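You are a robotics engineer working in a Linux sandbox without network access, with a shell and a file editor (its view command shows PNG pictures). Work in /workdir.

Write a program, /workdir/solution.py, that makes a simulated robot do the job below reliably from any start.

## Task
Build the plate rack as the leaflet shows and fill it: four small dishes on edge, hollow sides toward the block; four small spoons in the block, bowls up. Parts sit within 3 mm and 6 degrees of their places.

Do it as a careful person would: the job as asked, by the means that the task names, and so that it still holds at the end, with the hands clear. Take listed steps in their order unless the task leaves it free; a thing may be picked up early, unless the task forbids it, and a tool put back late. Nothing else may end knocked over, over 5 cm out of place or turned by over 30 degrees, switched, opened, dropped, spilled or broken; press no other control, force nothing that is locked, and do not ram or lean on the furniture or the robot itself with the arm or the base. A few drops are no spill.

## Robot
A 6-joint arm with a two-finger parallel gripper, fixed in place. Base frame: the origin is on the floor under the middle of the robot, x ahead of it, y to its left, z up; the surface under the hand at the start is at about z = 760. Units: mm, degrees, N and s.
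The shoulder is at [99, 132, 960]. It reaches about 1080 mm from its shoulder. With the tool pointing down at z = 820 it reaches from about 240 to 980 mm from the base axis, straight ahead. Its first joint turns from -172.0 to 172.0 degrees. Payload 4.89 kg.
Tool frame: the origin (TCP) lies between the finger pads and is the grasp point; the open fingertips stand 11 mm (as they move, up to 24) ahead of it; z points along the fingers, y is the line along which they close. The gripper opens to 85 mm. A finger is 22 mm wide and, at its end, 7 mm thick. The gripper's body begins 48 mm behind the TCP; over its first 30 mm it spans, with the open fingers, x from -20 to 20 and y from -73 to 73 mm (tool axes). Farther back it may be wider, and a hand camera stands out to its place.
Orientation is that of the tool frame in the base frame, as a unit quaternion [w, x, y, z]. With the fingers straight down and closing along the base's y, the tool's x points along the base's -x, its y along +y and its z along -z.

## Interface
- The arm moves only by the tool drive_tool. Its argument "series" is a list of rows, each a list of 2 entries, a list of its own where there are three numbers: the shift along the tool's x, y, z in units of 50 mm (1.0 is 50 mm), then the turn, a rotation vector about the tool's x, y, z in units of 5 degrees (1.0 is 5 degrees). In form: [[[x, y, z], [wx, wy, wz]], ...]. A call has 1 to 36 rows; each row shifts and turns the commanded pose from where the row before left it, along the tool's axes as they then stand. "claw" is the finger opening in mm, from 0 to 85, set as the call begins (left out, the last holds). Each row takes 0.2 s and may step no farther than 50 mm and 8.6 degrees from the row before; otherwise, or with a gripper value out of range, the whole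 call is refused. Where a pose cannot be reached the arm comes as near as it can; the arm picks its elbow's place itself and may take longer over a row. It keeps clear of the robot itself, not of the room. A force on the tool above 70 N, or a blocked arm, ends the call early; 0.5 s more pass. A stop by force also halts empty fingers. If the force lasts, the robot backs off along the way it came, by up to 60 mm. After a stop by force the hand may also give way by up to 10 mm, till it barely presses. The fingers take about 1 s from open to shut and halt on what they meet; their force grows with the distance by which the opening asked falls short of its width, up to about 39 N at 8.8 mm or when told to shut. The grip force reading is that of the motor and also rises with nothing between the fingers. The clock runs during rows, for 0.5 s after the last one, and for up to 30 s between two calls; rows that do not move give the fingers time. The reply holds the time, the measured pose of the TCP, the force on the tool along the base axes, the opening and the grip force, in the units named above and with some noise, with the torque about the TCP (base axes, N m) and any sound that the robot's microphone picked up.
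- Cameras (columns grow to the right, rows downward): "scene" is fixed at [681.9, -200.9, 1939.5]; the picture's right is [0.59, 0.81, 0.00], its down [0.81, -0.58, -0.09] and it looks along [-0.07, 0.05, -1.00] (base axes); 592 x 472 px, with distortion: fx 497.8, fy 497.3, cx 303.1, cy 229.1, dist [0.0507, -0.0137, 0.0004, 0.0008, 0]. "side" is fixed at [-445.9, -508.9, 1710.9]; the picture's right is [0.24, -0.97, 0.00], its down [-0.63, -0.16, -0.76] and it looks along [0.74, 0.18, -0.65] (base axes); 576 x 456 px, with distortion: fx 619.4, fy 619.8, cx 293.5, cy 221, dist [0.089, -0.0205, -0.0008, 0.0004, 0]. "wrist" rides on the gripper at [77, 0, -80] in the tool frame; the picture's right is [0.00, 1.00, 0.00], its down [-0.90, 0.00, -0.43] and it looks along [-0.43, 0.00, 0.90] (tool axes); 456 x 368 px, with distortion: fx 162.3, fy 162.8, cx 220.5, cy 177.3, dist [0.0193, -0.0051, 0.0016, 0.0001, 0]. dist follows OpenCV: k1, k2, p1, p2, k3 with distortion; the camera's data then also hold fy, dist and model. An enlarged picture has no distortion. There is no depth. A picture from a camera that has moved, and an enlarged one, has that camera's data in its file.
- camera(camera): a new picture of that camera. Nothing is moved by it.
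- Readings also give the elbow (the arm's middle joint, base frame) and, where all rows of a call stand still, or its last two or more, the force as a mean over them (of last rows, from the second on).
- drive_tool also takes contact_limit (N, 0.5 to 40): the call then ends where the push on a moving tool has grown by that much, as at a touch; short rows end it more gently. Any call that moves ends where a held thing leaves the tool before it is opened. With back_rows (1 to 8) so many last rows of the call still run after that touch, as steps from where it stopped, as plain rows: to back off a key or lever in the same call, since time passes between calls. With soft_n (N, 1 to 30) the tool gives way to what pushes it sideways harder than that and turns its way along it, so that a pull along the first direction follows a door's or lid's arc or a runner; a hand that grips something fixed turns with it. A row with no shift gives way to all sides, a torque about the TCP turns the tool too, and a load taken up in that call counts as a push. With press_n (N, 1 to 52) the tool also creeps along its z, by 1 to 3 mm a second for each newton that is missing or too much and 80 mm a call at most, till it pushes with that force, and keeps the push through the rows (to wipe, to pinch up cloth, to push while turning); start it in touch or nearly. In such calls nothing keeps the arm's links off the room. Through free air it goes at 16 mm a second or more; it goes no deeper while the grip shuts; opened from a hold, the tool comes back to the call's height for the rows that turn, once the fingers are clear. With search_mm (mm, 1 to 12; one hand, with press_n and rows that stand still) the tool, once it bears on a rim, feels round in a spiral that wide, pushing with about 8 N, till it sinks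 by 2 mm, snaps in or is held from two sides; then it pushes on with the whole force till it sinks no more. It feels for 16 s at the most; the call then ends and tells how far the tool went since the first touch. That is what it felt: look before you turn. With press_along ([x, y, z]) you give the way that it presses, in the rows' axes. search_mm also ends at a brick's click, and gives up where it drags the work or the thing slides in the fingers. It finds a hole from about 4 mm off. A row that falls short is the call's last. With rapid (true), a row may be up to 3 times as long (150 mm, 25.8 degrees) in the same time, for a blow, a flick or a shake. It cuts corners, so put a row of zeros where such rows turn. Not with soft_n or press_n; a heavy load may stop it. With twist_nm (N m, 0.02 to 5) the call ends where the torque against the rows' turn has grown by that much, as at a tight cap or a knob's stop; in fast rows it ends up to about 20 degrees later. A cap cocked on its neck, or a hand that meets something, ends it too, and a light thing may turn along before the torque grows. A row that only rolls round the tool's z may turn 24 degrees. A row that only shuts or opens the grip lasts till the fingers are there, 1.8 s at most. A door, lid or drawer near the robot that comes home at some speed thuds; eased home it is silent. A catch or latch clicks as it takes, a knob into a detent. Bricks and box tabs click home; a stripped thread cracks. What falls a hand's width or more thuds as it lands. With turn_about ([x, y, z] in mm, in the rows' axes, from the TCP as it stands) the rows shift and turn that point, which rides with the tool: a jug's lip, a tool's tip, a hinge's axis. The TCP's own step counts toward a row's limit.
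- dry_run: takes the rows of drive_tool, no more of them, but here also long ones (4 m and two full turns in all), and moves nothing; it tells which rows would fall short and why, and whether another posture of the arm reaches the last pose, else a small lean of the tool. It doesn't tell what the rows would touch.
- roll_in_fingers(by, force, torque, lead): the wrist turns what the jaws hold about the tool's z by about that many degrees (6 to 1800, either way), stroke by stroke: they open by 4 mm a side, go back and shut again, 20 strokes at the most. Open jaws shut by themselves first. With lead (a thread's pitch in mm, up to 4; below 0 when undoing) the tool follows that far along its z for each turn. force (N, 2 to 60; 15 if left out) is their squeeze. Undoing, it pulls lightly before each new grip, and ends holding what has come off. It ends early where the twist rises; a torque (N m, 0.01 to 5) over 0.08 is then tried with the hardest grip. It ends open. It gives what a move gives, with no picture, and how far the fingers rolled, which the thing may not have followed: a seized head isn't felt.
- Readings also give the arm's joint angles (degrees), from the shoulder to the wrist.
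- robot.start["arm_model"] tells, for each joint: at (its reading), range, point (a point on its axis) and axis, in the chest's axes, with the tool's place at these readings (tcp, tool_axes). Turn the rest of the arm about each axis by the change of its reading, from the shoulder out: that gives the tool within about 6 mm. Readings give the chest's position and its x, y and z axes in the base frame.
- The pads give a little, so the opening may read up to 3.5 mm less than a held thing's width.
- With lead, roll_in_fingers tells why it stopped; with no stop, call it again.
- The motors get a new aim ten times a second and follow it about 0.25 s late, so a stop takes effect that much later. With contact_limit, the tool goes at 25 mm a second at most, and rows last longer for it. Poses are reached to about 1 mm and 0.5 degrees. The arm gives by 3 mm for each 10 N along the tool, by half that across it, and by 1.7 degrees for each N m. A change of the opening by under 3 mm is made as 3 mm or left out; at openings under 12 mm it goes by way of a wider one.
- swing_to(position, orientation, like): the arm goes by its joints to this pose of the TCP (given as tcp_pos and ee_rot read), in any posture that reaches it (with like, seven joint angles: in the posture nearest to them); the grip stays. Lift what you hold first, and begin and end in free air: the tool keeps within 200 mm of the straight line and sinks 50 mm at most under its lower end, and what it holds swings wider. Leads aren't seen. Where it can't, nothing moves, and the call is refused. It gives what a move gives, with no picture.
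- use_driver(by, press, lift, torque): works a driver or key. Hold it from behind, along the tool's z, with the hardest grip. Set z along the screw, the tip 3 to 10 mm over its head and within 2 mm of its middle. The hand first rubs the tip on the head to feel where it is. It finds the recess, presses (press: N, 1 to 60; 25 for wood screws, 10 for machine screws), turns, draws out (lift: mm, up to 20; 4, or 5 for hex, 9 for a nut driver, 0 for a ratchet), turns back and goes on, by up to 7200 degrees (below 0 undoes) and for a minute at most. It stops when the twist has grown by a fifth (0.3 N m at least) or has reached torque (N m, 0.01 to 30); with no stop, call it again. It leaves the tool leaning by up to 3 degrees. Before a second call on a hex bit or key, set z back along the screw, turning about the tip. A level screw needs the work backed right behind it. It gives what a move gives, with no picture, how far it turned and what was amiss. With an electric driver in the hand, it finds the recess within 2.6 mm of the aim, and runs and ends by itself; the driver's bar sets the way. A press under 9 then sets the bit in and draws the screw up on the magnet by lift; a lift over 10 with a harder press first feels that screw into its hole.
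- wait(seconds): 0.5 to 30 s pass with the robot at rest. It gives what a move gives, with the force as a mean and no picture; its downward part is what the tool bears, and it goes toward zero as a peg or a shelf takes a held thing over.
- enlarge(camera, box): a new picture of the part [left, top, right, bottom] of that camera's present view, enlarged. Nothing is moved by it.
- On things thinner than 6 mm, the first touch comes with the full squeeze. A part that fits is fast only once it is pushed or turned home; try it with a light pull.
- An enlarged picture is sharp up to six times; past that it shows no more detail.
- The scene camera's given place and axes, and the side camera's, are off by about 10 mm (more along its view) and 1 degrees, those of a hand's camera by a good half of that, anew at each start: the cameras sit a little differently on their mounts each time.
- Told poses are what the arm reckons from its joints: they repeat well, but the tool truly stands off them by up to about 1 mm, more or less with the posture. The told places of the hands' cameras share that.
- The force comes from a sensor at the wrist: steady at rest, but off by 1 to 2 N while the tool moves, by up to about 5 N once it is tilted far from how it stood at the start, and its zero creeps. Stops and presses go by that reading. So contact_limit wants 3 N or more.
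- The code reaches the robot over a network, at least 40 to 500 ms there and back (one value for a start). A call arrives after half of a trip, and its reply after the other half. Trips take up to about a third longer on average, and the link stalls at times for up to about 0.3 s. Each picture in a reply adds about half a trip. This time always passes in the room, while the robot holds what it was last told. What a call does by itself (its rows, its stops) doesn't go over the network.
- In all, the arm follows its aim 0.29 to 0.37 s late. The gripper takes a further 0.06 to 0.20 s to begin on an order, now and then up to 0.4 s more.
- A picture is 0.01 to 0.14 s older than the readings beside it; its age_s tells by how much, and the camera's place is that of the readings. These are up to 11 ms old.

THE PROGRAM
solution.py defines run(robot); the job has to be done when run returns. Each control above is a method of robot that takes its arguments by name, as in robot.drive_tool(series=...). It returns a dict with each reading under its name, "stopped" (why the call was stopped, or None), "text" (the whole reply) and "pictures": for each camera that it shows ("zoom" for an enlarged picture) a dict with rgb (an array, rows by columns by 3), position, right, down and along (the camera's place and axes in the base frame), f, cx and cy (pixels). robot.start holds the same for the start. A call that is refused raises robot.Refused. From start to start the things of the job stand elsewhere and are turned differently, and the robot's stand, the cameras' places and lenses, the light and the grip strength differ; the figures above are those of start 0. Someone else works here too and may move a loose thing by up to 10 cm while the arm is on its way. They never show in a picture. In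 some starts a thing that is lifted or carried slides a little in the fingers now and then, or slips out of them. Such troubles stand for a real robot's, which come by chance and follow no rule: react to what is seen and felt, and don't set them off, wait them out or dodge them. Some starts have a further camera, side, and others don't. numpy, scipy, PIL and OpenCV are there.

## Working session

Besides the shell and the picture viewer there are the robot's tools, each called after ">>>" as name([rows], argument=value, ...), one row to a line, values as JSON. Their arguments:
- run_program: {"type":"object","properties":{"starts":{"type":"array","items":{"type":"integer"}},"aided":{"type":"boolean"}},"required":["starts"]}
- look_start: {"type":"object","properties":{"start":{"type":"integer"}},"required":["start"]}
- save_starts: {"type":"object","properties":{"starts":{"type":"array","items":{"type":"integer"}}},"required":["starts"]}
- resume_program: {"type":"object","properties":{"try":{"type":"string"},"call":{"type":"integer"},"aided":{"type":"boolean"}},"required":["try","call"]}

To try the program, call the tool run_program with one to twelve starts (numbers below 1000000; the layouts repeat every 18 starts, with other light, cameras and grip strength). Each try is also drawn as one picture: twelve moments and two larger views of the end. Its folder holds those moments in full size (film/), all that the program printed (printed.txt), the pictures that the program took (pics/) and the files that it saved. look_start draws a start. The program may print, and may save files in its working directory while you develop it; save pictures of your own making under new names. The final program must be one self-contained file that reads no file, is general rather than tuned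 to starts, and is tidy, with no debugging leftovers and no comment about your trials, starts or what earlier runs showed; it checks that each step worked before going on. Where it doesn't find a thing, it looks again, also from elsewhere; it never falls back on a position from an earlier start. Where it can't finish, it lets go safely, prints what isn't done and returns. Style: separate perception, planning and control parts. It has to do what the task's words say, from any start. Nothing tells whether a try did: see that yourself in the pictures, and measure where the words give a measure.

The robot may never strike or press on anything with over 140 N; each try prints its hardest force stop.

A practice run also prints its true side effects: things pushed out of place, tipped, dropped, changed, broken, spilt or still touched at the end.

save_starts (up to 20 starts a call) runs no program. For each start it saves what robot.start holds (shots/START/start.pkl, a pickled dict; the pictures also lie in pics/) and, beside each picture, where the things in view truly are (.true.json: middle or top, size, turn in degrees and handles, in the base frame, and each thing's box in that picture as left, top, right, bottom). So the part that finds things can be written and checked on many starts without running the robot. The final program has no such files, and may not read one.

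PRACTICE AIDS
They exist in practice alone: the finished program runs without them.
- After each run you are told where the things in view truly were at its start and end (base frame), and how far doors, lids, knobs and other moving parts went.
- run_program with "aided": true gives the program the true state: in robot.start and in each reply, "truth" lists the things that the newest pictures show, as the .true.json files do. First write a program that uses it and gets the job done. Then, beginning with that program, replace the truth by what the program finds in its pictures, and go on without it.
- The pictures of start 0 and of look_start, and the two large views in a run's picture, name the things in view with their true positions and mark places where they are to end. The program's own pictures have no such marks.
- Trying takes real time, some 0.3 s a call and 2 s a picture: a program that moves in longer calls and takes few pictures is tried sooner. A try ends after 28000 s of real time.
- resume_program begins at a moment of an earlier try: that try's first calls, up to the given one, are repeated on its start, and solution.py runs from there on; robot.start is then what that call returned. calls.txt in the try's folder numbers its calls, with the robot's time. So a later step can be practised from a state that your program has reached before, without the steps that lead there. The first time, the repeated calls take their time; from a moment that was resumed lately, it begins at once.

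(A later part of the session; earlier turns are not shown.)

```bash
cd /workdir && cat src/40_control.py src/50_scout.py
```

```text
# ----------------------------------------------------------------------------------------
# Control: the arm and its camera
# ----------------------------------------------------------------------------------------


class Mishap(Exception):
    """A step did not go as it should."""


class Arm:
    """Moves the tool and keeps track of the pose that it was last told to take."""

    def __init__(self, robot):
        self.robot, self.reading = robot, robot.start
        self.aim = self.tool

    @property
    def tool(self):
        w, x, y, z = self.reading['ee_rot']
        return pose(Rotation.from_quat([x, y, z, w]).as_matrix(), self.reading['tcp_pos'])

    @property
    def opening(self):
        return self.reading['width']

    def call(self, control, **arguments):
        try:
            return getattr(self.robot, control)(**arguments)
        except self.robot.Refused as refusal:
            raise Mishap(f'{control} was refused: {refusal}') from refusal

    def rows(self, poses):
        steps = [inverse(a) @ b for a, b in zip([self.aim] + poses, poses)]
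        return [[(step[:3, 3] / 50).tolist(), (rotation_vector(step) / 5).tolist()] for step in steps]

    def can_follow(self, poses):
        every = len(poses) // 36 + 1
        return 'would fall short' not in self.call('dry_run', series=self.rows(poses[::-every][::-1]))

    def follow(self, poses, **options):
        """Goes through the poses; tells whether nothing stopped the arm."""
        while poses:
            batch, poses = poses[:36], poses[36:]
            self.reading = self.call('drive_tool', series=self.rows(batch), **options)
            if self.reading['stopped']:
                self.aim = self.tool
                return False
            self.aim = batch[-1]
        return True

    def travel(self, poses, step=48, **options):
        """A long move through free air that has to arrive."""
        for _ in range(3):
            rows = lines([self.aim] + poses, step, 8)
            if not self.follow(rows + rows[-1:], **options):
                raise Mishap(f'the arm was stopped: {self.reading["stopped"]}')
            distance, angle = apart(self.tool, poses[-1])
            if distance < 4 and angle < 2:
                self.aim = blend(self.aim, self.tool, 0.4)
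                return
            self.aim, poses = self.tool, poses[-1:]
        raise Mishap('the arm fell short')

    def move(self, goal, step=20, **options):
        return self.follow(line(self.aim, goal, step, step / 4), **options)

    def creep(self, goal, near=1.5, push=8):
        """Feels its way toward the goal; tells whether it came that near to it."""
        for force in (4, push):
            arrived = self.move(goal, 3, contact_limit=force)
            if arrived or apart(self.tool, goal)[0] < near:
                break
        self.rest()
        return apart(self.tool, goal)[0] < near + arrived

    def search(self, width, push):
        """Pushes down and feels round in a spiral until the load sinks."""
        self.follow([self.aim] * 2, press_n=push, search_mm=width, press_along=(-self.aim[2, :3]).tolist())
        self.aim = self.tool
        self.rest()

    def settle(self, goal, points, tolerance=0.5):
        """Corrects the pose until these points of the tool are where the goal has them."""
        for _ in range(5):
            if np.linalg.norm(apply(goal, points) - apply(self.tool, points), axis=1).max() < tolerance:
                break
            self.aim = blend(self.aim, self.tool, 0.5)
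            self.move(goal, 8)

    def grip(self, opening):
        self.follow([self.aim], claw=opening)
        self.rest()

    def rest(self):
        """Lets the arm come to rest; if it has fallen short, it goes on from where it is."""
        self.follow([self.aim])
        if apart(self.aim, self.tool)[0] > 5:
            self.aim = self.tool


def told_eye(picture):
    return frame(picture['position'], picture['along'], picture['right'])


class Camera:
    """The camera on the hand, and where on the hand it is believed to sit."""

    def __init__(self, arm):
        self.arm, self.mount, self.offsets = arm, HAND_CAMERA, []
        self.whole = arm.call('camera', camera='wrist')['pictures']['wrist']

    def look(self, points):
        """A new picture with the arm at rest, enlarged to the points."""
        self.arm.rest()
        tool = self.arm.tool
        whole = View(self.whole, tool @ self.mount)
        pixels = whole.project(points)
        low = np.clip(pixels.min(0) - 3, 0, whole.size - 40)
        high = np.clip(pixels.max(0) + 3, low + 40, whole.size)
        picture = self.arm.call('enlarge', camera='wrist', box=np.r_[low, high].tolist())['pictures']['zoom']
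        exact = told_eye(picture) @ inverse(HAND_CAMERA)
        self.offsets.append(tool[:3, 3] - exact[:3, 3])
        exact = shift(np.mean(self.offsets[-12:], axis=0)) @ exact
        return View(picture, exact @ self.mount, exact, self.arm.opening)


class Pilot:
    """Takes the tool along free routes, with its load: a thing whose pose is given in the tool's axes."""

    def __init__(self, arm, bench):
        self.arm, self.bench, self.load = arm, bench, None
        self.kinematics = Kinematics(arm.robot.start)

    @property
    def planner(self):
        return Planner(self.kinematics, self.bench.solids(), self.load)

    def extras(self, opening=None):
        """The balls that cover the fingers, as they are and at another opening."""
        return np.concatenate([fingers(width) for width in (self.arm.opening, opening) if width is not None])

    def go(self, goal, opening=None):
        """Tells whether there was a route to the goal."""
        options = {'step': 20} if self.load else {} if opening is None else {'claw': opening}
        for poses in itertools.islice(self.planner.routes(self.arm.aim, goal, self.extras(opening)), 4):
            if self.arm.can_follow(poses):
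                self.arm.travel(poses, **options)
                return True
        return False

    def reaches(self, goal):
        """Tells whether the robot itself finds that the tool can come down to the goal."""
        over = shift(0, 0, 100) @ goal
        return self.arm.can_follow(self.planner.path(self.arm.aim, over, -np.inf, 0) + [goal])

    def withdraw(self, goal):
        """Goes straight toward the goal for as long as the arm itself has room."""
        clearance = Planner(self.kinematics, self.bench.solids()).clearance
        self.arm.follow(list(itertools.takewhile(lambda tool: clearance(tool) > -25, line(self.arm.aim, goal, 9, 2))))

    def rise(self):
        self.withdraw(self.planner.lifted(self.arm.aim, min(self.bench.table + 300, self.arm.aim[2, 3] + 130)))


# ----------------------------------------------------------------------------------------
# The job: looking round
# ----------------------------------------------------------------------------------------


class Scout:
    """Takes the camera round the table and keeps the bench up to date."""

    def __init__(self, pilot):
        self.pilot, self.arm, self.bench, self.camera = pilot, pilot.arm, pilot.bench, Camera(pilot.arm)

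    def begin(self):
        rise = max(self.bench.table + 400 - self.arm.aim[2, 3], 1)
        self.arm.travel([shift(0, 0, rise) @ self.arm.aim], claw=85)
        self.seek_base()
        self.calibrate(470)
        self.survey()
        self.calibrate(230)

    def overlook(self, spot, half):
        """A picture from high above of the square round a spot, or None if the arm can't get there."""
        for lean in (0.15, 0.35, 0.55, 0.75):
            attitude = frame(spot, lean * level(spot) - UP, -level(spot))
            tool = view_pose(self.camera.mount, spot, 480 * np.hypot(1, lean), attitude)
            if self.pilot.planner.clearance(tool) > 22 and self.pilot.go(tool, 85):
                return self.camera.look(apply(frame(spot, UP, level(spot)), corners([-half, half], [-half, half], [0])))
        return None

    def seek_base(self):
        """Looks where the overhead camera suggests the base, then all round."""
        picture = self.arm.call('camera', camera='scene')['pictures']['scene']
        view, top = View(picture, told_eye(picture)), shift(0, 0, self.bench.table + BASE_HEIGHT)
        survey = Survey([view], view.on_plane(view.centre, top)[0], 650)
        hints = survey.candidates(BASE.outline, top, LAID_OUT[BASE].turns, 2)
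        ring = [apply(top, radius * heading(degrees)) for radius in (550, 800) for degrees in range(-90, 91, 30)]
        for spot in [hint[:3, 3] for _, hint in hints] + ring:
            view = self.overlook(spot, 240)
            sighting = view and sight_base(view, spot)
            if sighting:
                self.bench.base = sighting.pose
                return
        raise Mishap('the base was not found')

    def calibrate(self, distance):
        """Measures the camera's mount and the base's pose together, on the base's holes."""
        bench = self.bench
        for _ in range(4):
            sightings, target = [], apply(bench.base, 0.7 * HOLES.mean(0))
            for tool in self.pilot.planner.circuit(self.camera.mount, target, distance, self.pilot.extras()):
                if self.pilot.go(tool):
                    sighting = sight_base(self.camera.look(BASE.hull(bench.base, distance / 10)), bench.base[:3, 3])
                    if sighting:
                        bench.base = sighting.pose
                        sightings.append(sighting)
            if len(sightings) < 4:
                self.seek_base()
                continue
            mount, base, error = calibrate(sightings, bench.base)
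            if error < distance / 130:
                self.camera.mount, bench.base, bench.table = mount, base, base[2, 3] - BASE_HEIGHT
                return
        raise Mishap('the hand camera could not be measured')

    def sweep(self, further, count):
        """Pictures along an arc round the robot that runs so much further out than the base."""
        middle = self.bench.base[:3, 3]
        radius = np.hypot(*middle[:2]) + further
        angles = bearing(middle) + np.degrees(170 / radius) * np.arange(-count, count + 1)
        if bearing(self.arm.aim[:3, 3]) > bearing(middle):
            angles = angles[::-1]
        views = [self.overlook(radius * heading(degrees) + middle[2] * UP, 230) for degrees in angles]
        return [view for view in views if view]

    def survey(self, upset=None, spot=None):
        """Finds the leaflet and the loose parts, and looks further afield while some are lacking.

        A part of the kind 'upset' may have fallen near the spot.
        """
        bench, views = self.bench, self.sweep(0, 3)
        for further, radius in ((260, 370), (-130, 720), (400, 720)):
            views += self.sweep(further, 3)
            if bench.leaflet is None:
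                found = find(Survey(views, bench.base[:3, 3], 400), LEAFLET, LAID_OUT[LEAFLET], bench.table, 5)
                bench.leaflet = found[0].pose if found else None
            if bench.leaflet is not None:
                around_spot = upset and Survey(views, spot, radius, crisp=upset is SPOON)
                self.take_stock(Survey(views, bench.base[:3, 3], 720), around_spot, upset)
                if not any(map(bench.lacks, HANDLING)):
                    return
        if bench.leaflet is None:
            raise Mishap('the leaflet was not found')

    def take_stock(self, survey, around_spot, upset):
        """Lists the loose things: first those that have stayed, then the plainest kinds.  Each claims its room."""
        bench = self.bench
        known, bench.loose = [thing for thing in bench.loose if thing.quality == SURE or not bench.doubts(thing)], []
        bench.admit([thing if thing.quality == SURE else examine(survey.views, thing.kind, thing.lie, thing.pose)
                     for thing in known])
        for kind in (BLOCK, DISH, SPOON, DIVIDER):
            if kind is upset or bench.lacks(kind):
                found = find(survey, kind, LAID_OUT[kind], bench.table, 16, bench.known())
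                if upset:
                    area = around_spot if kind is upset else survey
                    found += find(area, kind, FALLEN[kind], bench.table, 12, bench.known())
                bench.admit(found)

    def find_base(self):
        """Measures the base anew, with whatever is on it."""
        bench = self.bench
        tops = [moved_outline(place.pose, BLOCK.outline) for place in bench.built if place.kind is BLOCK]
        rack = Kind('rack', np.concatenate([BASE.outline] + tops), [])
        lie = LAID_OUT[BASE]._replace(turns=range(0, 360, 3), least=0.35)
        found = find(Survey(self.sweep(0, 1), bench.base[:3, 3], 400), rack, lie, bench.table, 5)
        if not found:
            raise Mishap('the base was not found again')
        bench.base = min((found[0].pose @ twin for twin in BASE.twins), key=lambda where: apart(where, bench.base)[1])
        views = self.views_of(BASE.hull(bench.base, 10), 330)
        first, second = (fit_rack([view], bench.base, bench.built).pose for view in views)
        bench.base = blend(first, second, 0.5)

    def views_of(self, points, distance, count=2, opening=None):
        """Near pictures of the points, from so many sides."""
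        extras = self.pilot.extras(opening)
        choices = self.pilot.planner.viewpoints(self.camera.mount, points.mean(0), distance, count, extras)
        for tools in itertools.islice(choices, 8):
            first = np.argmin([apart(tool, self.arm.aim)[0] for tool in tools])
            views = [self.camera.look(points) for tool in tools[first:] + tools[:first] if self.pilot.go(tool, opening)]
            if len(views) == count:
                return views
        raise Mishap('no way was found to a near view')

    def inspect(self, thing):
        """Measures a loose thing from near by; tells whether it is there."""
        sides = 4 if thing.fallen or thing.kind is DIVIDER else 2
        result = measure(self.views_of(thing.kind.hull(thing.pose, 12), 220, sides, opening=20), thing)
        buried = Thing(thing.kind, result.pose).points[:, 2].min() < self.bench.table - 7
        if buried or result.quality < thing.lie.least * (0.6 if thing.quality == SURE else 0.85):
            self.bench.loose.remove(thing)
            self.bench.phantoms.append(thing)
            return False
        thing.pose = result.pose
        self.bench.loose = [other for other in self.bench.loose if other is thing or not thing.overlaps(other)]
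        return True

    def weed(self, kind):
        """If more of a kind are listed than are needed, the least sure of the fallen ones gets a near look."""
        things = [thing for thing in self.bench.loose if thing.kind is kind]
        unsure = [thing for thing in things if thing.fallen and thing.quality < SURE]
        if unsure and len(things) > len(self.bench.free_places(kind)):
            with suppress(Mishap):
                self.inspect(min(unsure, key=lambda thing: thing.quality))

    def confirm(self, thing):
        """Checks from where the hand is that the thing has stayed in its place."""
        view = self.camera.look(thing.kind.hull(thing.pose, 8))
        if fit([view], thing.kind.outline, thing.pose, (1, 1, 1, 0.5, 0.5, 0.5), (4, 2), 0.7).quality < 0.3:
            self.bench.phantoms.append(thing)
            raise Mishap('it is no longer where it was seen')

    def follow_base(self, least=0.0):
        """Keeps up with the base, which slides easily; shifts below 'least' are put down to the view."""
        bench = self.bench
        result = fit_rack([self.camera.look(BASE.hull(bench.base, 10))], bench.base, bench.built)
        moved = np.abs(BASE.hull(result.pose) - BASE.hull(bench.base)).max()
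        if result.quality < (0.48 if moved > 2 else 0.3):
            raise Mishap('the base has moved')
        if moved > least:
            bench.base = result.pose

    def sight_slots(self):
        """The base's pose as the block's slots show it from here."""
        base, seat = self.bench.base, STEPS[1][0].pose
        view = self.camera.look(BLOCK.hull(base @ seat, 10))
        result = fit([view], moved_outline(seat, BLOCK.outline), base, (2, 2, 0, 0, 0, 1), about=base @ seat)
        if result.quality < 0.35:
            raise Mishap('the base has moved')
        return result.pose

    def view_load(self):
        load = self.pilot.load
        if load.kind is not SPOON:
            return self.camera.look(load.kind.hull(self.arm.tool @ load.pose, 25))
        view = self.camera.look(apply(self.arm.tool @ load.pose, corners([-85, 45], [-10, 10], [-8, 8])))
        view.opening = None
        return view

    def measure_load(self):
        """Measures how the load sits in the fingers; tells whether it is seen there."""
        load, view = self.pilot.load, self.view_load()
        result = fit_held(view, load.kind, view.tool @ load.pose, HANDLING[load.kind].play)
        if result.quality > 0.3:
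            load.pose, load.quality = inverse(view.tool) @ result.pose, result.quality
        return result.quality > 0.3

    def check_load(self):
        if not self.measure_load():
            raise Mishap(f'the {self.pilot.load.kind.name} is not seen in the fingers')

    def load_stays(self, place):
        """Tells whether the load, sunk into its place, still sits in the fingers as it did."""
        if place.kind is DISH:
            return True
        load, view = self.pilot.load, self.view_load()
        where = view.tool @ load.pose
        rows = above(self.bench.base[2, 3] + place.sunk, where, held_outline(load.kind, where, view))
        return fit([view], rows, where, (2, 1, 1, 2, 2, 1), (5, 2), 0.7).quality > 0.7 * min(load.quality, 0.65)

    def view_from(self, azimuth, points):
        """A slanting picture of the points, or None if the arm can't get there."""
        tools = self.pilot.planner.vantages(self.camera.mount, points.mean(0), 290, azimuth, self.pilot.extras())
        return self.camera.look(points) if any(map(self.pilot.go, itertools.islice(tools, 6))) else None

    def review(self, kind):
        """Looks at the rack from two sides, and from others while a part is missed.

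        The places for that kind which are no longer filled become free; what has fallen into free ones is returned.
        """
        bench, places = self.bench, [place for place in PLACES if place.kind is kind]
        points = np.concatenate([kind.hull(bench.base @ place.pose, 15) for place in places])
        front = bearing(bench.base[:3, 1] * np.sign(apply(inverse(bench.base), self.pilot.kinematics.foot)[1]))
        seen, looked = {}, False
        for asides in ((45, -45), (75, -20), (20, -75)):
            views = [view for view in (self.view_from(front + aside, points) for aside in asides) if view]
            for place in places if views else []:
                result, looked = fit_standing(views, place, bench.base), True
                if result.quality > STANDING[kind]:
                    seen.setdefault(place, result.pose)
            if looked and all(place in seen for place in places if place in bench.built):
                break
        if not looked:
            raise Mishap('no way was found to a view of the rack')
        bench.built = [place for place in bench.built if place in seen or place.kind is not kind]
        return [Thing(kind, where, FALLEN[kind], SURE) for place, where in seen.items() if place not in bench.built]
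```

```bash
cd /workdir && cat src/60_build.py; cat dev/hooks.py dev/mk.sh dev/e56.py dev/t60.py
```

```text
# ----------------------------------------------------------------------------------------
# The job: building
# ----------------------------------------------------------------------------------------

PATIENCE = 14   # how many mishaps in a row are borne
EMPTY = 0.8     # fingers that shut further than this hold nothing


class Builder:
    """Works through the leaflet's steps."""

    def __init__(self, robot):
        self.arm, self.bench = Arm(robot), Bench()
        self.pilot = Pilot(self.arm, self.bench)
        self.scout = Scout(self.pilot)
        self.plan = self.origin = self.spot = None

    def build(self):
        self.scout.begin()
        mishaps, fewest, upset = 0, len(PLACES), None
        while self.bench.free_places():
            place = self.bench.next_place()
            try:
                if upset:
                    self.recover(upset, give_back=mishaps % 3 == 0)
                else:
                    self.bring(place)
                upset = None
            except Mishap as mishap:
                print(f'{place.kind.name.capitalize()}: {mishap}.')
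                mishaps, upset = mishaps + 1, place.kind
                if self.pilot.load:
                    self.spot = self.arm.tool[:3, 3]
                if mishaps > PATIENCE:
                    raise Mishap(f'a {place.kind.name} could not be set in') from mishap
            if len(self.bench.free_places()) < fewest:
                mishaps, fewest = 0, len(self.bench.free_places())
        self.pilot.rise()

    def bring(self, place):
        """Fills a place; on the way, things may have to be laid down elsewhere."""
        for _ in range(4):
            if not self.pilot.load:
                self.pick(place)
            if self.plan.direct:
                self.deliver(place)
                return self.release(place)
            self.lay_down()
        raise Mishap('no grasp takes it to its place')

    def holds(self):
        if self.pilot.load is None:
            return False
        least, most = HANDLING[self.pilot.load.kind].width
        return (EMPTY if self.plan.grasp.rough else least) < self.arm.opening < most

    def get_clear(self):
        """Raises the hand; fingers that carry no load are opened first."""
        arm, pilot = self.arm, self.pilot
        arm.rest()
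        if arm.opening < EMPTY:
            pilot.load = None
        if not pilot.load and arm.aim[2, 3] < self.bench.table + 300:
            self.let_go(arm.opening + 10)
        pilot.rise()

    def recover(self, kind, give_back):
        """Gets clear, and looks anew at whatever may have changed."""
        pilot = self.pilot
        self.get_clear()
        self.scout.find_base()
        if pilot.load and (give_back or not self.holds()):
            self.give_back()
        if not pilot.load:
            self.bench.admit(self.scout.review(kind))
            self.scout.survey(kind, self.spot)

    def let_go(self, opening):
        self.arm.grip(min(opening, 85))
        self.pilot.load = None
        self.pilot.withdraw(self.arm.aim @ shift(0, 0, -45))

    def give_back(self):
        """Sets the load down where it was taken, or else on a free spot further along the row."""
        pilot, load, handling = self.pilot, self.pilot.load, HANDLING[self.pilot.load.kind]
        for aside in sorted(range(-240, 241, 30), key=abs):
            tool = shift(aside * self.bench.leaflet[:3, 0]) @ self.origin @ inverse(load.pose)
            bulk = moved_balls(shift(0, 0, 10) @ tool @ load.pose, load.kind.balls)
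            free = distances(bulk, self.bench.things()).min() > 0
            if (free or not aside) and pilot.go(shift(0, 0, handling.lift + 40) @ tool):
                self.spot = tool[:3, 3]
                self.arm.creep(shift(0, 0, -20 if aside else 0) @ tool)
                return self.let_go(max(handling.release, self.arm.opening + 8))
        raise Mishap('no way was found to put it back')

    def pick(self, place):
        """Takes a fallen part if the others are too few, else the nearest that can be taken."""
        bench = self.bench
        self.scout.weed(place.kind)
        things = [thing for thing in bench.loose if thing.kind is place.kind]
        enough = sum(not thing.fallen for thing in things) >= len(bench.free_places(place.kind))

        def rank(thing):
            order = -thing.quality if thing.fallen else apart(thing.pose, bench.base)[0]
            return bench.doubts(thing), thing.fallen == enough, order

        for thing in sorted(things, key=rank):
            if thing in bench.loose and self.scout.inspect(thing):
                plans = GraspPlanner(self.pilot.kinematics, bench, thing).plans(place)
                if self.make_room(thing, place, plans[0].merit if plans else -np.inf) or self.take_by(thing, plans):
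                    return
            elif bench.lacks(place.kind):
                self.spot = thing.pose[:3, 3]
                raise Mishap('one is not where it was seen')
        raise Mishap('none can be taken')

    def make_room(self, thing, place, merit):
        """Takes the block away from where it was laid out, if it hems in a fallen thing; tells whether it did."""
        bench, kinematics = self.bench, self.pilot.kinematics
        blocks = [other for other in bench.loose if other.kind is BLOCK and other is not thing and not other.fallen]
        if not blocks or not thing.fallen or merit > -12:
            return False
        plans = GraspPlanner(kinematics, bench, thing, blocks[0]).plans(place)
        return bool(plans) and plans[0].merit > merit + 10 and self.scout.inspect(blocks[0]) \
            and self.take_by(blocks[0], GraspPlanner(kinematics, bench, blocks[0]).asides())

    def take_by(self, thing, plans):
        """Takes a thing by the first plan to which there is a route, at best one whose goal is surely in reach.

        Tells whether there was one.
        """
        base, plans = self.bench.base, plans[:8]
        sure = (plan for plan in plans if self.pilot.reaches(base @ plan.goal @ inverse(plan.grasp.held)))
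        for plan in itertools.chain(sure, plans):
            if self.pilot.go(thing.pose @ plan.grasp.tool @ shift(0, 0, -40), plan.grasp.opening):
                self.take(thing, plan)
                return True
        return False

    def take(self, thing, plan):
        arm, bench, handling, grasp = self.arm, self.bench, HANDLING[thing.kind], plan.grasp
        tool, self.spot = thing.pose @ grasp.tool, thing.pose[:3, 3]
        bench.failed_grasps.append(tool)
        self.scout.confirm(thing)
        near = tool @ shift(0, 0, -fingertip(grasp.opening) - 4)
        arm.move(near, 8)
        arm.settle(near, [[0, 0, fingertip(grasp.opening)]])
        if not arm.creep(tool, grasp.slack):
            raise Mishap('the fingers met something beside it')
        held = shift((inverse(arm.tool) @ tool)[:3, 3] * [1, 0, 1]) @ grasp.held
        self.plan, self.origin = plan, arm.tool @ held
        bench.loose.remove(thing)
        if not thing.fallen:
            bench.vacated.append(thing)
        for nip in grasp.nips:
            arm.grip(nip)
            if arm.reading['grip_force'] < 12:
                break
            self.hoist([shift(0, 0, 15)])
        arm.grip(0)
        if not self.hoist(plan.way_up):
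            raise Mishap('it does not come up')
        self.pilot.load = Thing(thing.kind, held)
        arm.move(shift(0, 0, handling.lift - 25) @ arm.aim, 15)
        if not self.holds():
            raise Mishap('it is not in the fingers as it should be')
        bench.failed_grasps.pop()
        if not grasp.rough:
            self.scout.measure_load()

    def hoist(self, motions):
        arm = self.arm
        return arm.follow(lines([arm.aim] + [motion @ arm.aim for motion in motions], 5, 3), contact_limit=12)

    def lay_down(self):
        """Lays the load on its rest."""
        load, rest = self.pilot.load, self.bench.base @ self.plan.goal
        for _ in range(2):
            if not self.pilot.go(shift(0, 0, 28) @ rest @ inverse(load.pose)):
                raise Mishap('no way was found to lay it down')
            if not self.plan.grasp.rough:
                self.scout.check_load()
        self.arm.creep(shift(0, 0, -3) @ rest @ inverse(load.pose), push=4)
        self.let_go(self.plan.grasp.opening)
        self.bench.loose.append(Thing(load.kind, rest, FALLEN[load.kind], SURE))

    def deliver(self, place):
        arm, load, handling, base = self.arm, self.pilot.load, HANDLING[place.kind], self.bench.base

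        def carrying(along, up, across=0.0):
            return base @ shift(along, across, up) @ self.plan.goal @ inverse(load.pose)

        if not self.pilot.go(carrying(*handling.way_in[0])):
            raise Mishap('no way was found to carry it')
        if place.kind is SPOON:
            base = self.scout.sight_slots()
        else:
            self.scout.follow_base(3 if place.kind is DISH else 0)
            base = self.bench.base
        self.scout.check_load()
        if Planner(self.pilot.kinematics, self.bench.solids()).clearance(carrying(0, 0)) < -15:
            raise Mishap('it sits too far off in the fingers')
        *approach, (ahead, high), (_, low) = handling.way_in
        for step in approach:
            self.edge_in(carrying(*step))
        for along, across in handling.tries:
            self.edge_in(carrying(ahead + along, high, across))
            sunk = self.lower(carrying(along, low, across), carrying(along, handling.short, across), along < 5)
            if sunk and self.scout.load_stays(place):
                return
            arm.move(shift(0, 0, carrying(0, high)[2, 3] - arm.aim[2, 3]) @ arm.aim, 6)
            if handling.search:
                self.scout.follow_base()
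                base = self.bench.base
            self.scout.check_load()
        raise Mishap('it does not go in')

    def edge_in(self, goal):
        if not self.arm.creep(goal, 4):
            raise Mishap('it met something on its way in')

    def lower(self, over, goal, on_seat):
        """Feels the load down; tells whether it went into its seat.  One that touches early has slid in the fingers."""
        arm, load, handling = self.arm, self.pilot.load, HANDLING[self.pilot.load.kind]
        arm.creep(over)
        if arm.tool[2, 3] < over[2, 3] + 2:
            hull = load.kind.hull(load.pose)
            arm.settle(over, hull[np.argsort(apply(over, hull)[:, 2])[:4]])
            sunk = arm.creep(goal, handling.slack, handling.push)
            if not sunk and on_seat and handling.search and self.holds():
                arm.search(handling.search, handling.push)
        if arm.opening < handling.width[0]:
            raise Mishap('it has left the fingers')
        early, down = arm.tool[2, 3] - over[2, 3] + OVER, downhill(arm.tool)
        if early > 20:
            raise Mishap('it met something on its way in')
        if early > 2 and down[2] < -0.3:
            load.pose = inverse(arm.tool) @ shift(min(early / -down[2], 15) * down) @ arm.tool @ load.pose
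        return on_seat and apart(arm.tool, goal)[0] < handling.slack

    def release(self, place):
        bench = self.bench
        self.let_go(HANDLING[place.kind].release)
        bench.built.append(place)
        self.spot = (bench.base @ place.pose)[:3, 3]
        if HANDLING[place.kind].search:
            self.scout.follow_base()
        filled = len(bench.built)
        self.scout.review(place.kind)
        if len(bench.built) < filled:
            raise Mishap('one is not in its place')
        if not bench.free_places(place.kind):
            bench.loose = [thing for thing in bench.loose if thing.kind is not place.kind]

    def give_up(self):
        """Sets down what is held, where it was taken or else right here, and takes the hand clear."""
        arm, pilot = self.arm, self.pilot
        with suppress(Mishap):
            self.get_clear()
            if pilot.load:
                self.give_back()
        with suppress(Mishap):
            if pilot.load:
                arm.creep(shift(0, 0, self.bench.table + 25 - arm.aim[2, 3]) @ arm.aim, push=4)
                self.let_go(arm.opening + 10)
            pilot.rise()


def run(robot):
    builder = Builder(robot)
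    try:
        builder.build()
    except Mishap as mishap:
        builder.give_up()
        left = Counter(place.kind.name for place in builder.bench.free_places())
        missing = ', '.join(f'{count} x {name}' for name, count in left.items()) or 'nothing'
        print(f'Not done, since {mishap}. Not on the rack: {missing}.')


import pickle,sys,time,random,base64,zlib
np.set_printoptions(precision=2,suppress=True,linewidth=170)
U=unit([-1,-1,0]); V=unit([1,-1,0])
STUCK=[]; LOG=[]; DBG=[]; ARM=[None]; CALLS=[0]; CHECKPOINTS=[]; RESUME=None
DROPS={}; DROP=[None]; RNG=random.Random(); ONLY=None; EXTRA=None
KINDS={k.name:k for k in (BASE,LEAFLET,DIVIDER,BLOCK,DISH,SPOON)}; ALL=list(PLACES); SKIP=False; TRUTH={}
def dbg(*a): DBG.append('t%.0f '%(ARM[0].reading['clock'] if ARM[0] else 0)+' '.join(str(x) for x in a))
class Counting:
    def __init__(s,r): s.r=r
    def __getattr__(s,n):
        x=getattr(s.r,n)
        if n in('start','Refused'): return x
        def f(*a,**k):
            CALLS[0]+=1; r=x(*a,**k)
            if n=='enlarge':
                for t in r.get('truth') or []: TRUTH[(t['name'],*(int(c//6) for c in t['centre']))]=t
            return r
        return f
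_look=Camera.look
def look(self,points):
    v=_look(self,points); v.clock=self.arm.reading['clock']; v.fits=[]; v.index=len(LOG); v.caller=sys._getframe(1).f_code.co_name; v.caller=sys._getframe(2).f_code.co_name.replace('measure_load','check_load') if v.caller=='view_load' else v.caller; LOG.append(v)
    if len(LOG)>25: LOG[-25].__dict__.pop('slopes',None)
    return v
Camera.look=look
_init=Arm.__init__
def init(self,robot): _init(self,robot); ARM[0]=self
Arm.__init__=init
NAMES={id(k.outline):k.name for k in KINDS.values()}
_fit=fit
def fit(views,outline,guess,*a,**k):
    r=_fit(views,outline,guess,*a,**k); who=sys._getframe(1).f_code.co_name
    if who=='<genexpr>': who='inspect'
    if who=='measure': who='inspect'
    elif who=='inspect': who='attempt'
    if who not in('examine','attempt','fit_standing','inspect'):
        for v in views:
            if hasattr(v,'fits') and len(v.fits)<40: v.fits.append((outline,r.pose,r.quality))
        E=inverse(guess)@r.pose
        dbg('  fit',who,NAMES.get(id(outline),len(outline)),[getattr(v,'index','') for v in views],'q%.2f n%d'%(r.quality,r.shown),E[:3,3],rotation_vector(E),*((r.pose[:3,3].round(),'tilt %.0f'%angle_between(r.pose[:3,2],UP)) if who=='inspect' else ()))
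    return r
_stock=Scout.take_stock
def take_stock(self,*a):
    t=time.process_time(); _stock(self,*a)
    for v in LOG: v.__dict__.pop('slopes',None)
    dbg('  stock %.0fs'%(time.process_time()-t),' '.join('%s%s %.2f(%d,%d,%d)'%(x.kind.name[:3],'' if x.lie is LAID_OUT.get(x.kind) else '*',x.quality,*x.pose[:3,3]) for x in self.bench.loose))
Scout.take_stock=take_stock
_cal=calibrate
def calibrate(s,b):
    r=_cal(s,b); E=inverse(HAND_CAMERA)@r[0]; dbg('calibrated',[len(x[2]) for x in s],E[:3,3],rotation_vector(E),'base',r[1][:3,3],'%.2f'%bearing(r[1][:3,0]),'err %.2f'%r[2]); return r
def say(a,t=''):
    r=a.reading; dbg(t,np.array(r['tcp_pos']),'F',r.get('mean force',r['wrist_force']),'w',r['width'],'g',r['grip_force'],('force' if 'as much as was asked' in (r['stopped'] or '') else (r['stopped'] or '')[:50]),r.get('sound',''))
_follow=Arm.follow
def follow(self,poses,**k):
    if DROP[0] is not None and len(poses)>1 and 'search_mm' not in k and 'claw' not in k:
        lengths=np.cumsum([sum(apart(a,b)) for a,b in zip([self.aim]+poses,poses)]); n=int(np.searchsorted(lengths,DROP[0])); DROP[0]-=lengths[-1]
        if DROP[0]<0:
            DROP[0]=None; _follow(self,poses[:n],**k); p=self.aim[:3,3].round()
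            _follow(self,poses[n:n+4],claw=min(self.opening+9,85)); _follow(self,[self.aim],claw=0); _follow(self,[self.aim])
            self.reading['stopped']='the held thing left the tool (made)'; self.aim=self.tool; print('DROP made at',p); return False
    r=_follow(self,poses,**k)
    if (not r and ('contact_limit' not in k or 'left' in self.reading['stopped']) and 'search_mm' not in k) or self.reading.get('sound'): say(self,'  stop '+str(k))
    return r
Arm.follow=follow
_cf=Arm.can_follow
def can_follow(self,poses):
    r=_cf(self,poses)
    if not r: dbg('dry run refused',poses[-1][:3,3])
    return r
Arm.can_follow=can_follow
_go=Pilot.go
def go(self,goal,*a,**k):
    r=_go(self,goal,*a,**k)
    if not r: dbg('no route',sys._getframe(1).f_code.co_name,goal[:3,3],'%.0f %.0f'%(self.planner.clearance(self.arm.aim,self.extras()),self.planner.clearance(goal,self.extras()))); STUCK.append(([tuple(x) for x in self.bench.solids()],self.arm.aim,goal,self.extras(*a),self.load and (self.load.kind.name,self.load.pose)))
    return r
Pilot.go=go
def save_log():
    pickle.dump(STUCK,open('stuck.pkl','wb')); pickle.dump(CHECKPOINTS,open('checkpoints.pkl','wb'))
    pickle.dump([{k:x for k,x in v.__dict__.items() if k!='slopes'} for v in LOG],open('log.pkl','wb'))
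    open('debug.txt','w').write('\n'.join(DBG)+'\n')
_creep=Arm.creep
def creep(self,goal,*a,**k):
    r=_creep(self,goal,*a,**k); dbg('  creep',r,self.tool[:3,3]-goal[:3,3],'F',self.reading['wrist_force']); return r
Arm.creep=creep
_grip=Arm.grip
def grip(self,o):
    if o>9: DROP[0]=None
    _grip(self,o); say(self,'grip %g'%o)
    if sys._getframe(1).f_code.co_name=='take' and DROP[0] is None and o==0:
        n,p,lo,hi=DROPS.get(TAKEN[0].name,(0,0,0,0))
        if n and RNG.random()<p: DROPS[TAKEN[0].name]=(n-1,p,lo,hi); DROP[0]=RNG.uniform(lo,hi)
Arm.grip=grip
TAKEN=[None]
def pack(t): return (t.kind.name,t.pose,None if t.lie is None else t.lie is LAID_OUT.get(t.kind),t.quality)
def unpack(x): k=KINDS[x[0]]; return Thing(k,x[1],None if x[2] is None else (LAID_OUT if x[2] else FALLEN)[k],x[3])
def checkpoint(b,what):
    e=b.bench
    CHECKPOINTS.append(dict(call=CALLS[0],what=what,clock=b.arm.reading['clock'],kin={k:([tuple(s) for s in x] if k=='stand' else x) for k,x in b.pilot.kinematics.__dict__.items()},mount=b.scout.camera.mount,
        table=e.table,base=e.base,leaflet=e.leaflet,built=[ALL.index(p) for p in e.built],loose=[pack(t) for t in e.loose],vacated=[pack(t) for t in e.vacated],row=list(e.row),
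        phantoms=[pack(t) for t in e.phantoms],failed=list(e.failed_grasps),load=b.pilot.load and pack(b.pilot.load),origin=b.origin,spot=b.spot,plan=b.plan and (b.plan.merit,tuple(b.plan.grasp),*b.plan[2:])))
    return '#%d'%(len(CHECKPOINTS)-1)
for _n in ('pick','take','lay_down','deliver','release','recover'):
    def _wrap(f,n):
        def g(self,*a,**k):
            if n=='take': TAKEN[0]=a[0].kind
            dbg('==',n,getattr(a[0],'kind',a[0]).name if a else '','w',self.arm.opening,checkpoint(self,n) if n in('pick','recover') else '',
                *(('merit %.0f'%a[1].merit,'direct' if a[1].direct else 'rest %s'%a[1].goal[:2,3].round(),'z',a[1].grasp.tool[:3,2],'at',a[1].grasp.tool[:3,3].round()) if n=='take' else ()))
            r=f(self,*a,**k)
            if n=='release' and EXTRA: EXTRA(self,*a)
            return r
        return g
    setattr(Builder,_n,_wrap(getattr(Builder,_n),_n))
def restore(b,c):
    e=b.bench; e.table,e.base,e.leaflet,e.row,e.failed_grasps=c['table'],c['base'],c['leaflet'],c['row'],c['failed']
    e.built=[ALL[i] for i in c['built']]; e.loose=[unpack(x) for x in c['loose']]; e.phantoms=[unpack(x) for x in c['phantoms']]; e.vacated=[unpack(x) for x in c['vacated']]
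    b.scout.camera.mount=c['mount']; b.pilot.load=c['load'] and unpack(c['load']); b.origin=c['origin']; b.spot=c['spot']; b.plan=c['plan'] and Plan(c['plan'][0],Grasp(*c['plan'][1]),*c['plan'][2:])
_run=run
def run(robot):
    RNG.seed(str(robot.start['tcp_pos'])+str(DROPS))
    if RESUME:
        c=pickle.loads(zlib.decompress(base64.b64decode(RESUME))); CALLS[0]=c['call']
        def kin(self,start): self.__dict__.update(c['kin']); self.stand=[Solid(*s) for s in self.stand]
        Kinematics.__init__=kin; Scout.begin=lambda self:None
        _b=Builder.build; _r=Builder.bring; todo=[c['what']=='recover']
        def build(self): restore(self,c); _b(self)
        def bring(self,place):
            if todo[0]: todo[0]=False; raise Mishap('resumed')
            _r(self,place)
        Builder.build=build; Builder.bring=bring
    if ONLY: PLACES[:]=[p for p in PLACES if p.kind.name in ONLY]
    if SKIP:
        _c=Builder.build
        def build2(self):
            while True:
                try: return _c(self)
                except Mishap as m:
                    if 'could not be set' not in str(m) or 'divider' in str(m) or 'block' in str(m): raise
                    print('SKIP',m); self.give_up(); self.pilot.load=None; PLACES.remove(self.bench.next_place()); Scout.begin=lambda self:None
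        Builder.build=build2
    try: _run(Counting(robot))
    finally: save_log()
_fl=fit_held
def fit_held(view,kind,where,play):
    r=_fl(view,kind,where,play); E=inverse(where)@r.pose; p=apply(inverse(where)@view.tool,[0,0,18]); dbg('  load [%d] q%.2f'%(view.index,r.quality),apply(E,p)-p,rotation_vector(E))
    view.fits[:]=[(held_outline(kind,r.pose,view),r.pose,r.quality)]; return r
_search=Arm.search
def search(self,*a): p=self.tool[:3,3]; _search(self,*a); dbg('  search',self.tool[:3,3]-p)
Arm.search=search
_print=print
def print(*a): dbg('!!',*a); _print('t%.0f'%ARM[0].reading['clock'],*a)
_stands=fit_standing; QS=[]
def fit_standing(views,place,base):
    r=_stands(views,place,base); QS.append(r); return r
_review=Scout.review
def review(self,kind):
    n=len(LOG); was=''.join('x' if p in self.bench.built else '-' for p in PLACES if p.kind is kind); del QS[:]; r=_review(self,kind)
    dbg('  review',kind.name,list(range(n,len(LOG))),was,*['%.2f'%q.quality for q in QS])
    for v in LOG[n:]: v.fits[:]=[(kind.outline,q.pose,q.quality) for q in QS]
    return r
Scout.review=review
_measure=measure
def measure(views,thing):
    r=_measure(views,thing); E=inverse(thing.pose)@r.pose
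    for v in views: v.fits[:]=[(thing.kind.outline,r.pose,r.quality)]
    dbg('  fit inspect',thing.kind.name+'*'*thing.fallen,[v.index for v in views],'q%.2f n%d'%(r.quality,r.shown),E[:3,3].round(),rotation_vector(E).round(),r.pose[:3,3].round(),'tilt %.0f'%angle_between(r.pose[:3,2],UP)); return r
_survey=Scout.survey
def survey(self,upset=None,spot=None):
    TRUTH.clear(); _survey(self,upset,spot)
    if upset and TRUTH:
        known=[p.points.mean(0) for p in self.bench.rack() if p.kind is upset]
        dbg('  truth',' '.join('(%d,%d,%d) tilt %d'%(*t['centre'],t['tilt']) for t in TRUTH.values() if t['name'] in('wire divider','spoon block','small steel dish','small steel spoon') and t['name'].endswith(upset.name) and all(np.hypot(*(k-t['centre'])[:2])>14 for k in known)))
Scout.survey=survey
_reaches=Pilot.reaches
def reaches(self,goal):
    r=_reaches(self,goal)
    if not r: dbg('  unreachable',goal[:3,3],goal[:3,2])
    return r
Pilot.reaches=reaches
#!/bin/bash
# dev/mk.sh experiment.py : all of src, hooks, then the experiment's run()
cd /workdir
(cat src/[0-9]*.py dev/hooks.py; cat $1) > solution.py && python3 -c "import solution"

DATA=[]
def snapshot(b,label,things):
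    pts=np.concatenate([DIVIDER.hull(t.pose,20) for t in things]); n=len(LOG); TRUTH.clear()
    try: b.scout.views_of(pts,270,4,opening=20)
    except Mishap as m: print(m)
    m=len(LOG)
    axis=things[0].pose[:3,0]; front=bearing(axis*np.sign((b.pilot.kinematics.foot-things[0].pose[:3,3])@axis))
    for aside in (45,-45,20,-20): b.scout.view_from(front+aside,pts)
    tr=[t for t in TRUTH.values() if t['name']=='wire divider']
    DATA.append(dict(label=label,top=list(range(n,m)),slant=list(range(m,len(LOG))),things=[t.pose for t in things],truth=tr,base=b.bench.base,table=b.bench.table))
    print(label,[(np.round(t['centre']).tolist(),t['tilt']) for t in tr])
def drop(b,neighbour,floor,side):
    """neighbour: pose of a standing divider; side: unit vector toward the foot"""
    d=RNG.choice([RNG.uniform(7,14),RNG.uniform(14,24),RNG.uniform(24,40)])
    axis=level(neighbour[:3,0]); foot=apply(neighbour,[0,0,-LEG]); foot[2]=floor+RNG.uniform(2,8); foot=foot+side*d+axis*RNG.gauss(0,3)
    lean=min(4,np.degrees(np.arctan((d-6.5)/115)))
    where=shift(foot)@turn(UP,RNG.gauss(0,1.5))@turn(np.cross(UP,-side),lean)@frame([0,0,0],UP,axis)@shift(0,0,LEG)
    load=b.pilot.load
    tools=sorted((where@tw@inverse(load.pose) for tw in DIVIDER.twins),key=lambda t:apart(t,b.arm.aim)[1])
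    for tool in tools:
        b.pilot.load=None
        b.arm.move(shift(0,0,max(0,1060-b.arm.aim[2,3]))@b.arm.aim)
        if b.pilot.go(shift(0,0,1060-tool[2,3])@tool):
            b.arm.move(shift(0,0,20)@tool,10); b.arm.creep(tool); print('drop d %.0f'%d); b.let_go(20); b.pilot.rise(); return
    print('no drop'); raise Mishap('no drop')
def run(robot):
    global divider_grasps
    RNG.seed(str(robot.start['tcp_pos']))
    b=Builder(Counting(robot)); e=b.bench
    try:
        b.scout.begin()
        for _ in range(RNG.choice([1,2])): b.bring(e.next_place())
        snapshot(b,'base clean',e.rack()[1:])
        h=HANDLING[DIVIDER]; HANDLING[DIVIDER]=h._replace(grasps=lambda w:[g for g in h.grasps(w) if g.slack==1.5])
        b.pick(e.next_place())
        last=e.rack()[-1].pose
        drop(b,last,e.base[2,3],e.base[:3,0]*RNG.choice([1,1,1,-1] if len(e.built)>1 else [1]))
        snapshot(b,'base',e.rack()[1:])
        b.pick(e.next_place())
        rest=sorted((t for t in e.loose if t.kind is DIVIDER),key=lambda t:apart(t.pose,e.base)[0])
        side=level(rest[0].pose[:3,1]); side=side*np.sign(side@(e.base-rest[0].pose)[:3,3])
        drop(b,rest[0].pose,e.table+22,side)
        snapshot(b,'holder',rest)
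    except Mishap as m: print(m)
    finally: save_log(); pickle.dump(DATA,open('data.pkl','wb'))
exec(open('/workdir/dev/tools.py').read().split("if __name__")[0])
import multiprocessing as mp
def leaning(views,support,spread,leans,reaches):
    foot=frame(apply(support,-LEG*UP),UP,support[:3,0])
    out=[]
    for degrees in leans:
        about=foot@shift(0,LEG*np.sin(np.radians(degrees))-2*np.sign(degrees),HOLE_DEPTH)
        guess=about@turn(EX,degrees)@shift(0,0,LEG)
        r=fit(views,WIRES,guess,spread,reaches,about=about)
        up=apply(r.pose,-LEG*UP)[2]-foot[2,3]
        out.append((r,up))
    return out
def job(a):
    s,k=a; run=f'051_start{s}'; L=load(run); d=pickle.load(open(f'/workdir/runs/{run}/data.pkl','rb'))[k]
    near=[t for t in d['truth'] if 836<t['centre'][2]<850 and min(np.linalg.norm(T[:2,3]-t['centre'][:2]) for T in d['things'])<60]
    line=f"{s:2d} {d['label']:10s} {'POS tilt %2d'%near[0]['tilt'] if near else 'neg        '}"
    for name,idx in (('top',d['top']),('slant2',d['slant'][:2]),('all6',d['top']+d['slant'][:2])):
        views=[L[i] for i in idx]; t=time.process_time()
        rs=[x for T in d['things'] for x in leaning(views,T,(5,5,1.5,3,1.5,4),(-21,-13,-5,5,13,21),(8,3,1.5))]
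        rs=[x for x in rs if x[1]>6]
        r,up=max(rs,key=lambda x:x[0].quality)
        c=apply(r.pose,[0,0,-62.3]); err=np.linalg.norm(c-near[0]['centre']) if near else 0
        line+=f" | {name} q{r.quality:.2f} up{up:3.0f} t{angle_between(r.pose[:3,2],UP):3.0f} e{err:4.1f} {time.process_time()-t:.0f}s"
    return line
if __name__=='__main__':
    jobs=[(s,k) for s in range(12) for k in range(len(pickle.load(open(f'/workdir/runs/051_start{s}/data.pkl','rb'))))]
    with mp.Pool(2) as p: print('\n'.join(sorted(p.map(job,jobs,1),key=lambda l:l[14:17])))
```

```bash
cd /workdir && cat runs/050_start107/printed.txt; ls runs/050_start107 | head; grep -n "" runs/050_start107/calls.txt | sed -n 1,5p; wc -l runs/050_start107/calls.txt; cat dev/d.sh; cat dev/tools.py | head -60; df -h /workdir | tail -1; nproc
```

```text
Divider: it does not come up.
Divider: it has left the fingers.
Divider: one is not where it was seen.
Divider: one is not where it was seen.
Divider: one is not where it was seen.
Divider: one is not where it was seen.
Divider: one is not where it was seen.
Divider: one is not where it was seen.
Divider: one is not where it was seen.
Divider: one is not where it was seen.
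Divider: one is not where it was seen.
Divider: one is not where it was seen.
Divider: none can be taken.
Divider: one is not where it was seen.
Divider: one is not where it was seen.
Divider: one is not where it was seen.
Divider: one is not where it was seen.
Divider: one is not where it was seen.
Divider: one is not where it was seen.
Not done, since a divider could not be set in. Not on the rack: 1 x divider, 1 x block, 4 x dish, 4 x spoon.
calls.txt
film
film.png
pics
printed.txt
solution.py
1:1 0.2 s camera
2:2 2.3 s drive_tool
3:3 2.7 s camera
4:4 4.0 s dry_run
5:5 8.2 s drive_tool
3267 runs/050_start107/calls.txt
d () 
{ 
    grep -v "dry run\|no route overlook" runs/$1/debug.txt | awk -v a=$2 -v b=$3 '{t=substr($1,2)+0} t>=a&&t<=b' | cut -c1-${4:-200}
}
import pickle,glob,json,sys,os,time
for f in sorted(glob.glob('/workdir/src/[0-9]*.py')): exec(compile(open(f).read(),f,'exec'))
np.set_printoptions(precision=2,suppress=True,linewidth=200)
U=unit([-1,-1,0]); V=unit([1,-1,0])
def load(path):
    if not path.endswith('.pkl'): path=f'/workdir/runs/{path}/log.pkl'
    out=[]
    for d in pickle.load(open(path,'rb')):
        v=View.__new__(View); v.__dict__.update(d); out.append(v)
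    return out
def draw(v,items=None,scale=1,text=''):
    im=cv2.resize(v.rgb,None,fx=scale,fy=scale,interpolation=cv2.INTER_CUBIC)
    if items is None: items=[f[:2] for f in v.fits[-6:]]; text+=' '+' '.join('%.2f'%f[2] for f in v.fits[-6:])
    for rows,T in items:
        P=apply(T,rows[:,:3]); side=unit(np.cross(rows[:,3:6]@T[:3,:3].T,P-v.eye[:3,3]))
        for sg in (1,-1):
            Q=P+sg*side*rows[:,6:7]
            for q,h in zip(v.project(Q),v.shows(Q)):
                if np.abs(q).max()<5000: cv2.circle(im,tuple(np.int32(np.round(((q+.5)*scale-.5)*16))),14,(0,255,0) if h else (255,0,0),-1,cv2.LINE_AA,4)
    cv2.putText(im,text,(3,14),0,.45,(255,255,0),1,cv2.LINE_AA)
    return im
def show(ims,path='/workdir/pics/a.png',cols=3):
    h=max(i.shape[0] for i in ims); w=max(i.shape[1] for i in ims); rows=-(-len(ims)//cols); W=np.zeros((rows*h,min(cols,len(ims))*w,3),np.uint8)
    for k,i in enumerate(ims): W[k//cols*h:k//cols*h+i.shape[0],k%cols*w:k%cols*w+i.shape[1]]=i
    cv2.imwrite(path,W[...,::-1])
KINDS={k.name:k for k in (BASE,LEAFLET,DIVIDER,BLOCK,DISH,SPOON)}
def unpack(x): k=KINDS[x[0]]; return Thing(k,x[1],None if x[2] is None else (LAID_OUT if x[2] else FALLEN)[k],x[3])
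def state(run,n):
    c=pickle.load(open(f'/workdir/runs/{run}/checkpoints.pkl','rb'))[n]; e=Bench()
    e.table,e.base,e.leaflet,e.row,e.failed_grasps=c['table'],c['base'],c['leaflet'],c['row'],c['failed']
    c.setdefault('vacated',[]); e.built=[PLACES[i] for i in c['built']]; e.loose=[unpack(x) for x in c['loose']]; e.phantoms=[unpack(x) for x in c['phantoms']]; e.vacated=[unpack(x) for x in c['vacated']]
    k=Kinematics.__new__(Kinematics); k.__dict__.update(c['kin']); k.stand=[Solid(*s) for s in k.stand]
    return e,k,c
if __name__=='__main__':
    L=load(sys.argv[1]); sc=float(sys.argv[2]); idx=[int(i) for i in sys.argv[3:]] or range(len(L))
    show([draw(L[i],None,sc,'%d t%.0f'%(i,L[i].clock)) for i in idx],cols=max(1,int(4.2/sc)))
/dev/vda        252G   12G   70G  15% /
2
```

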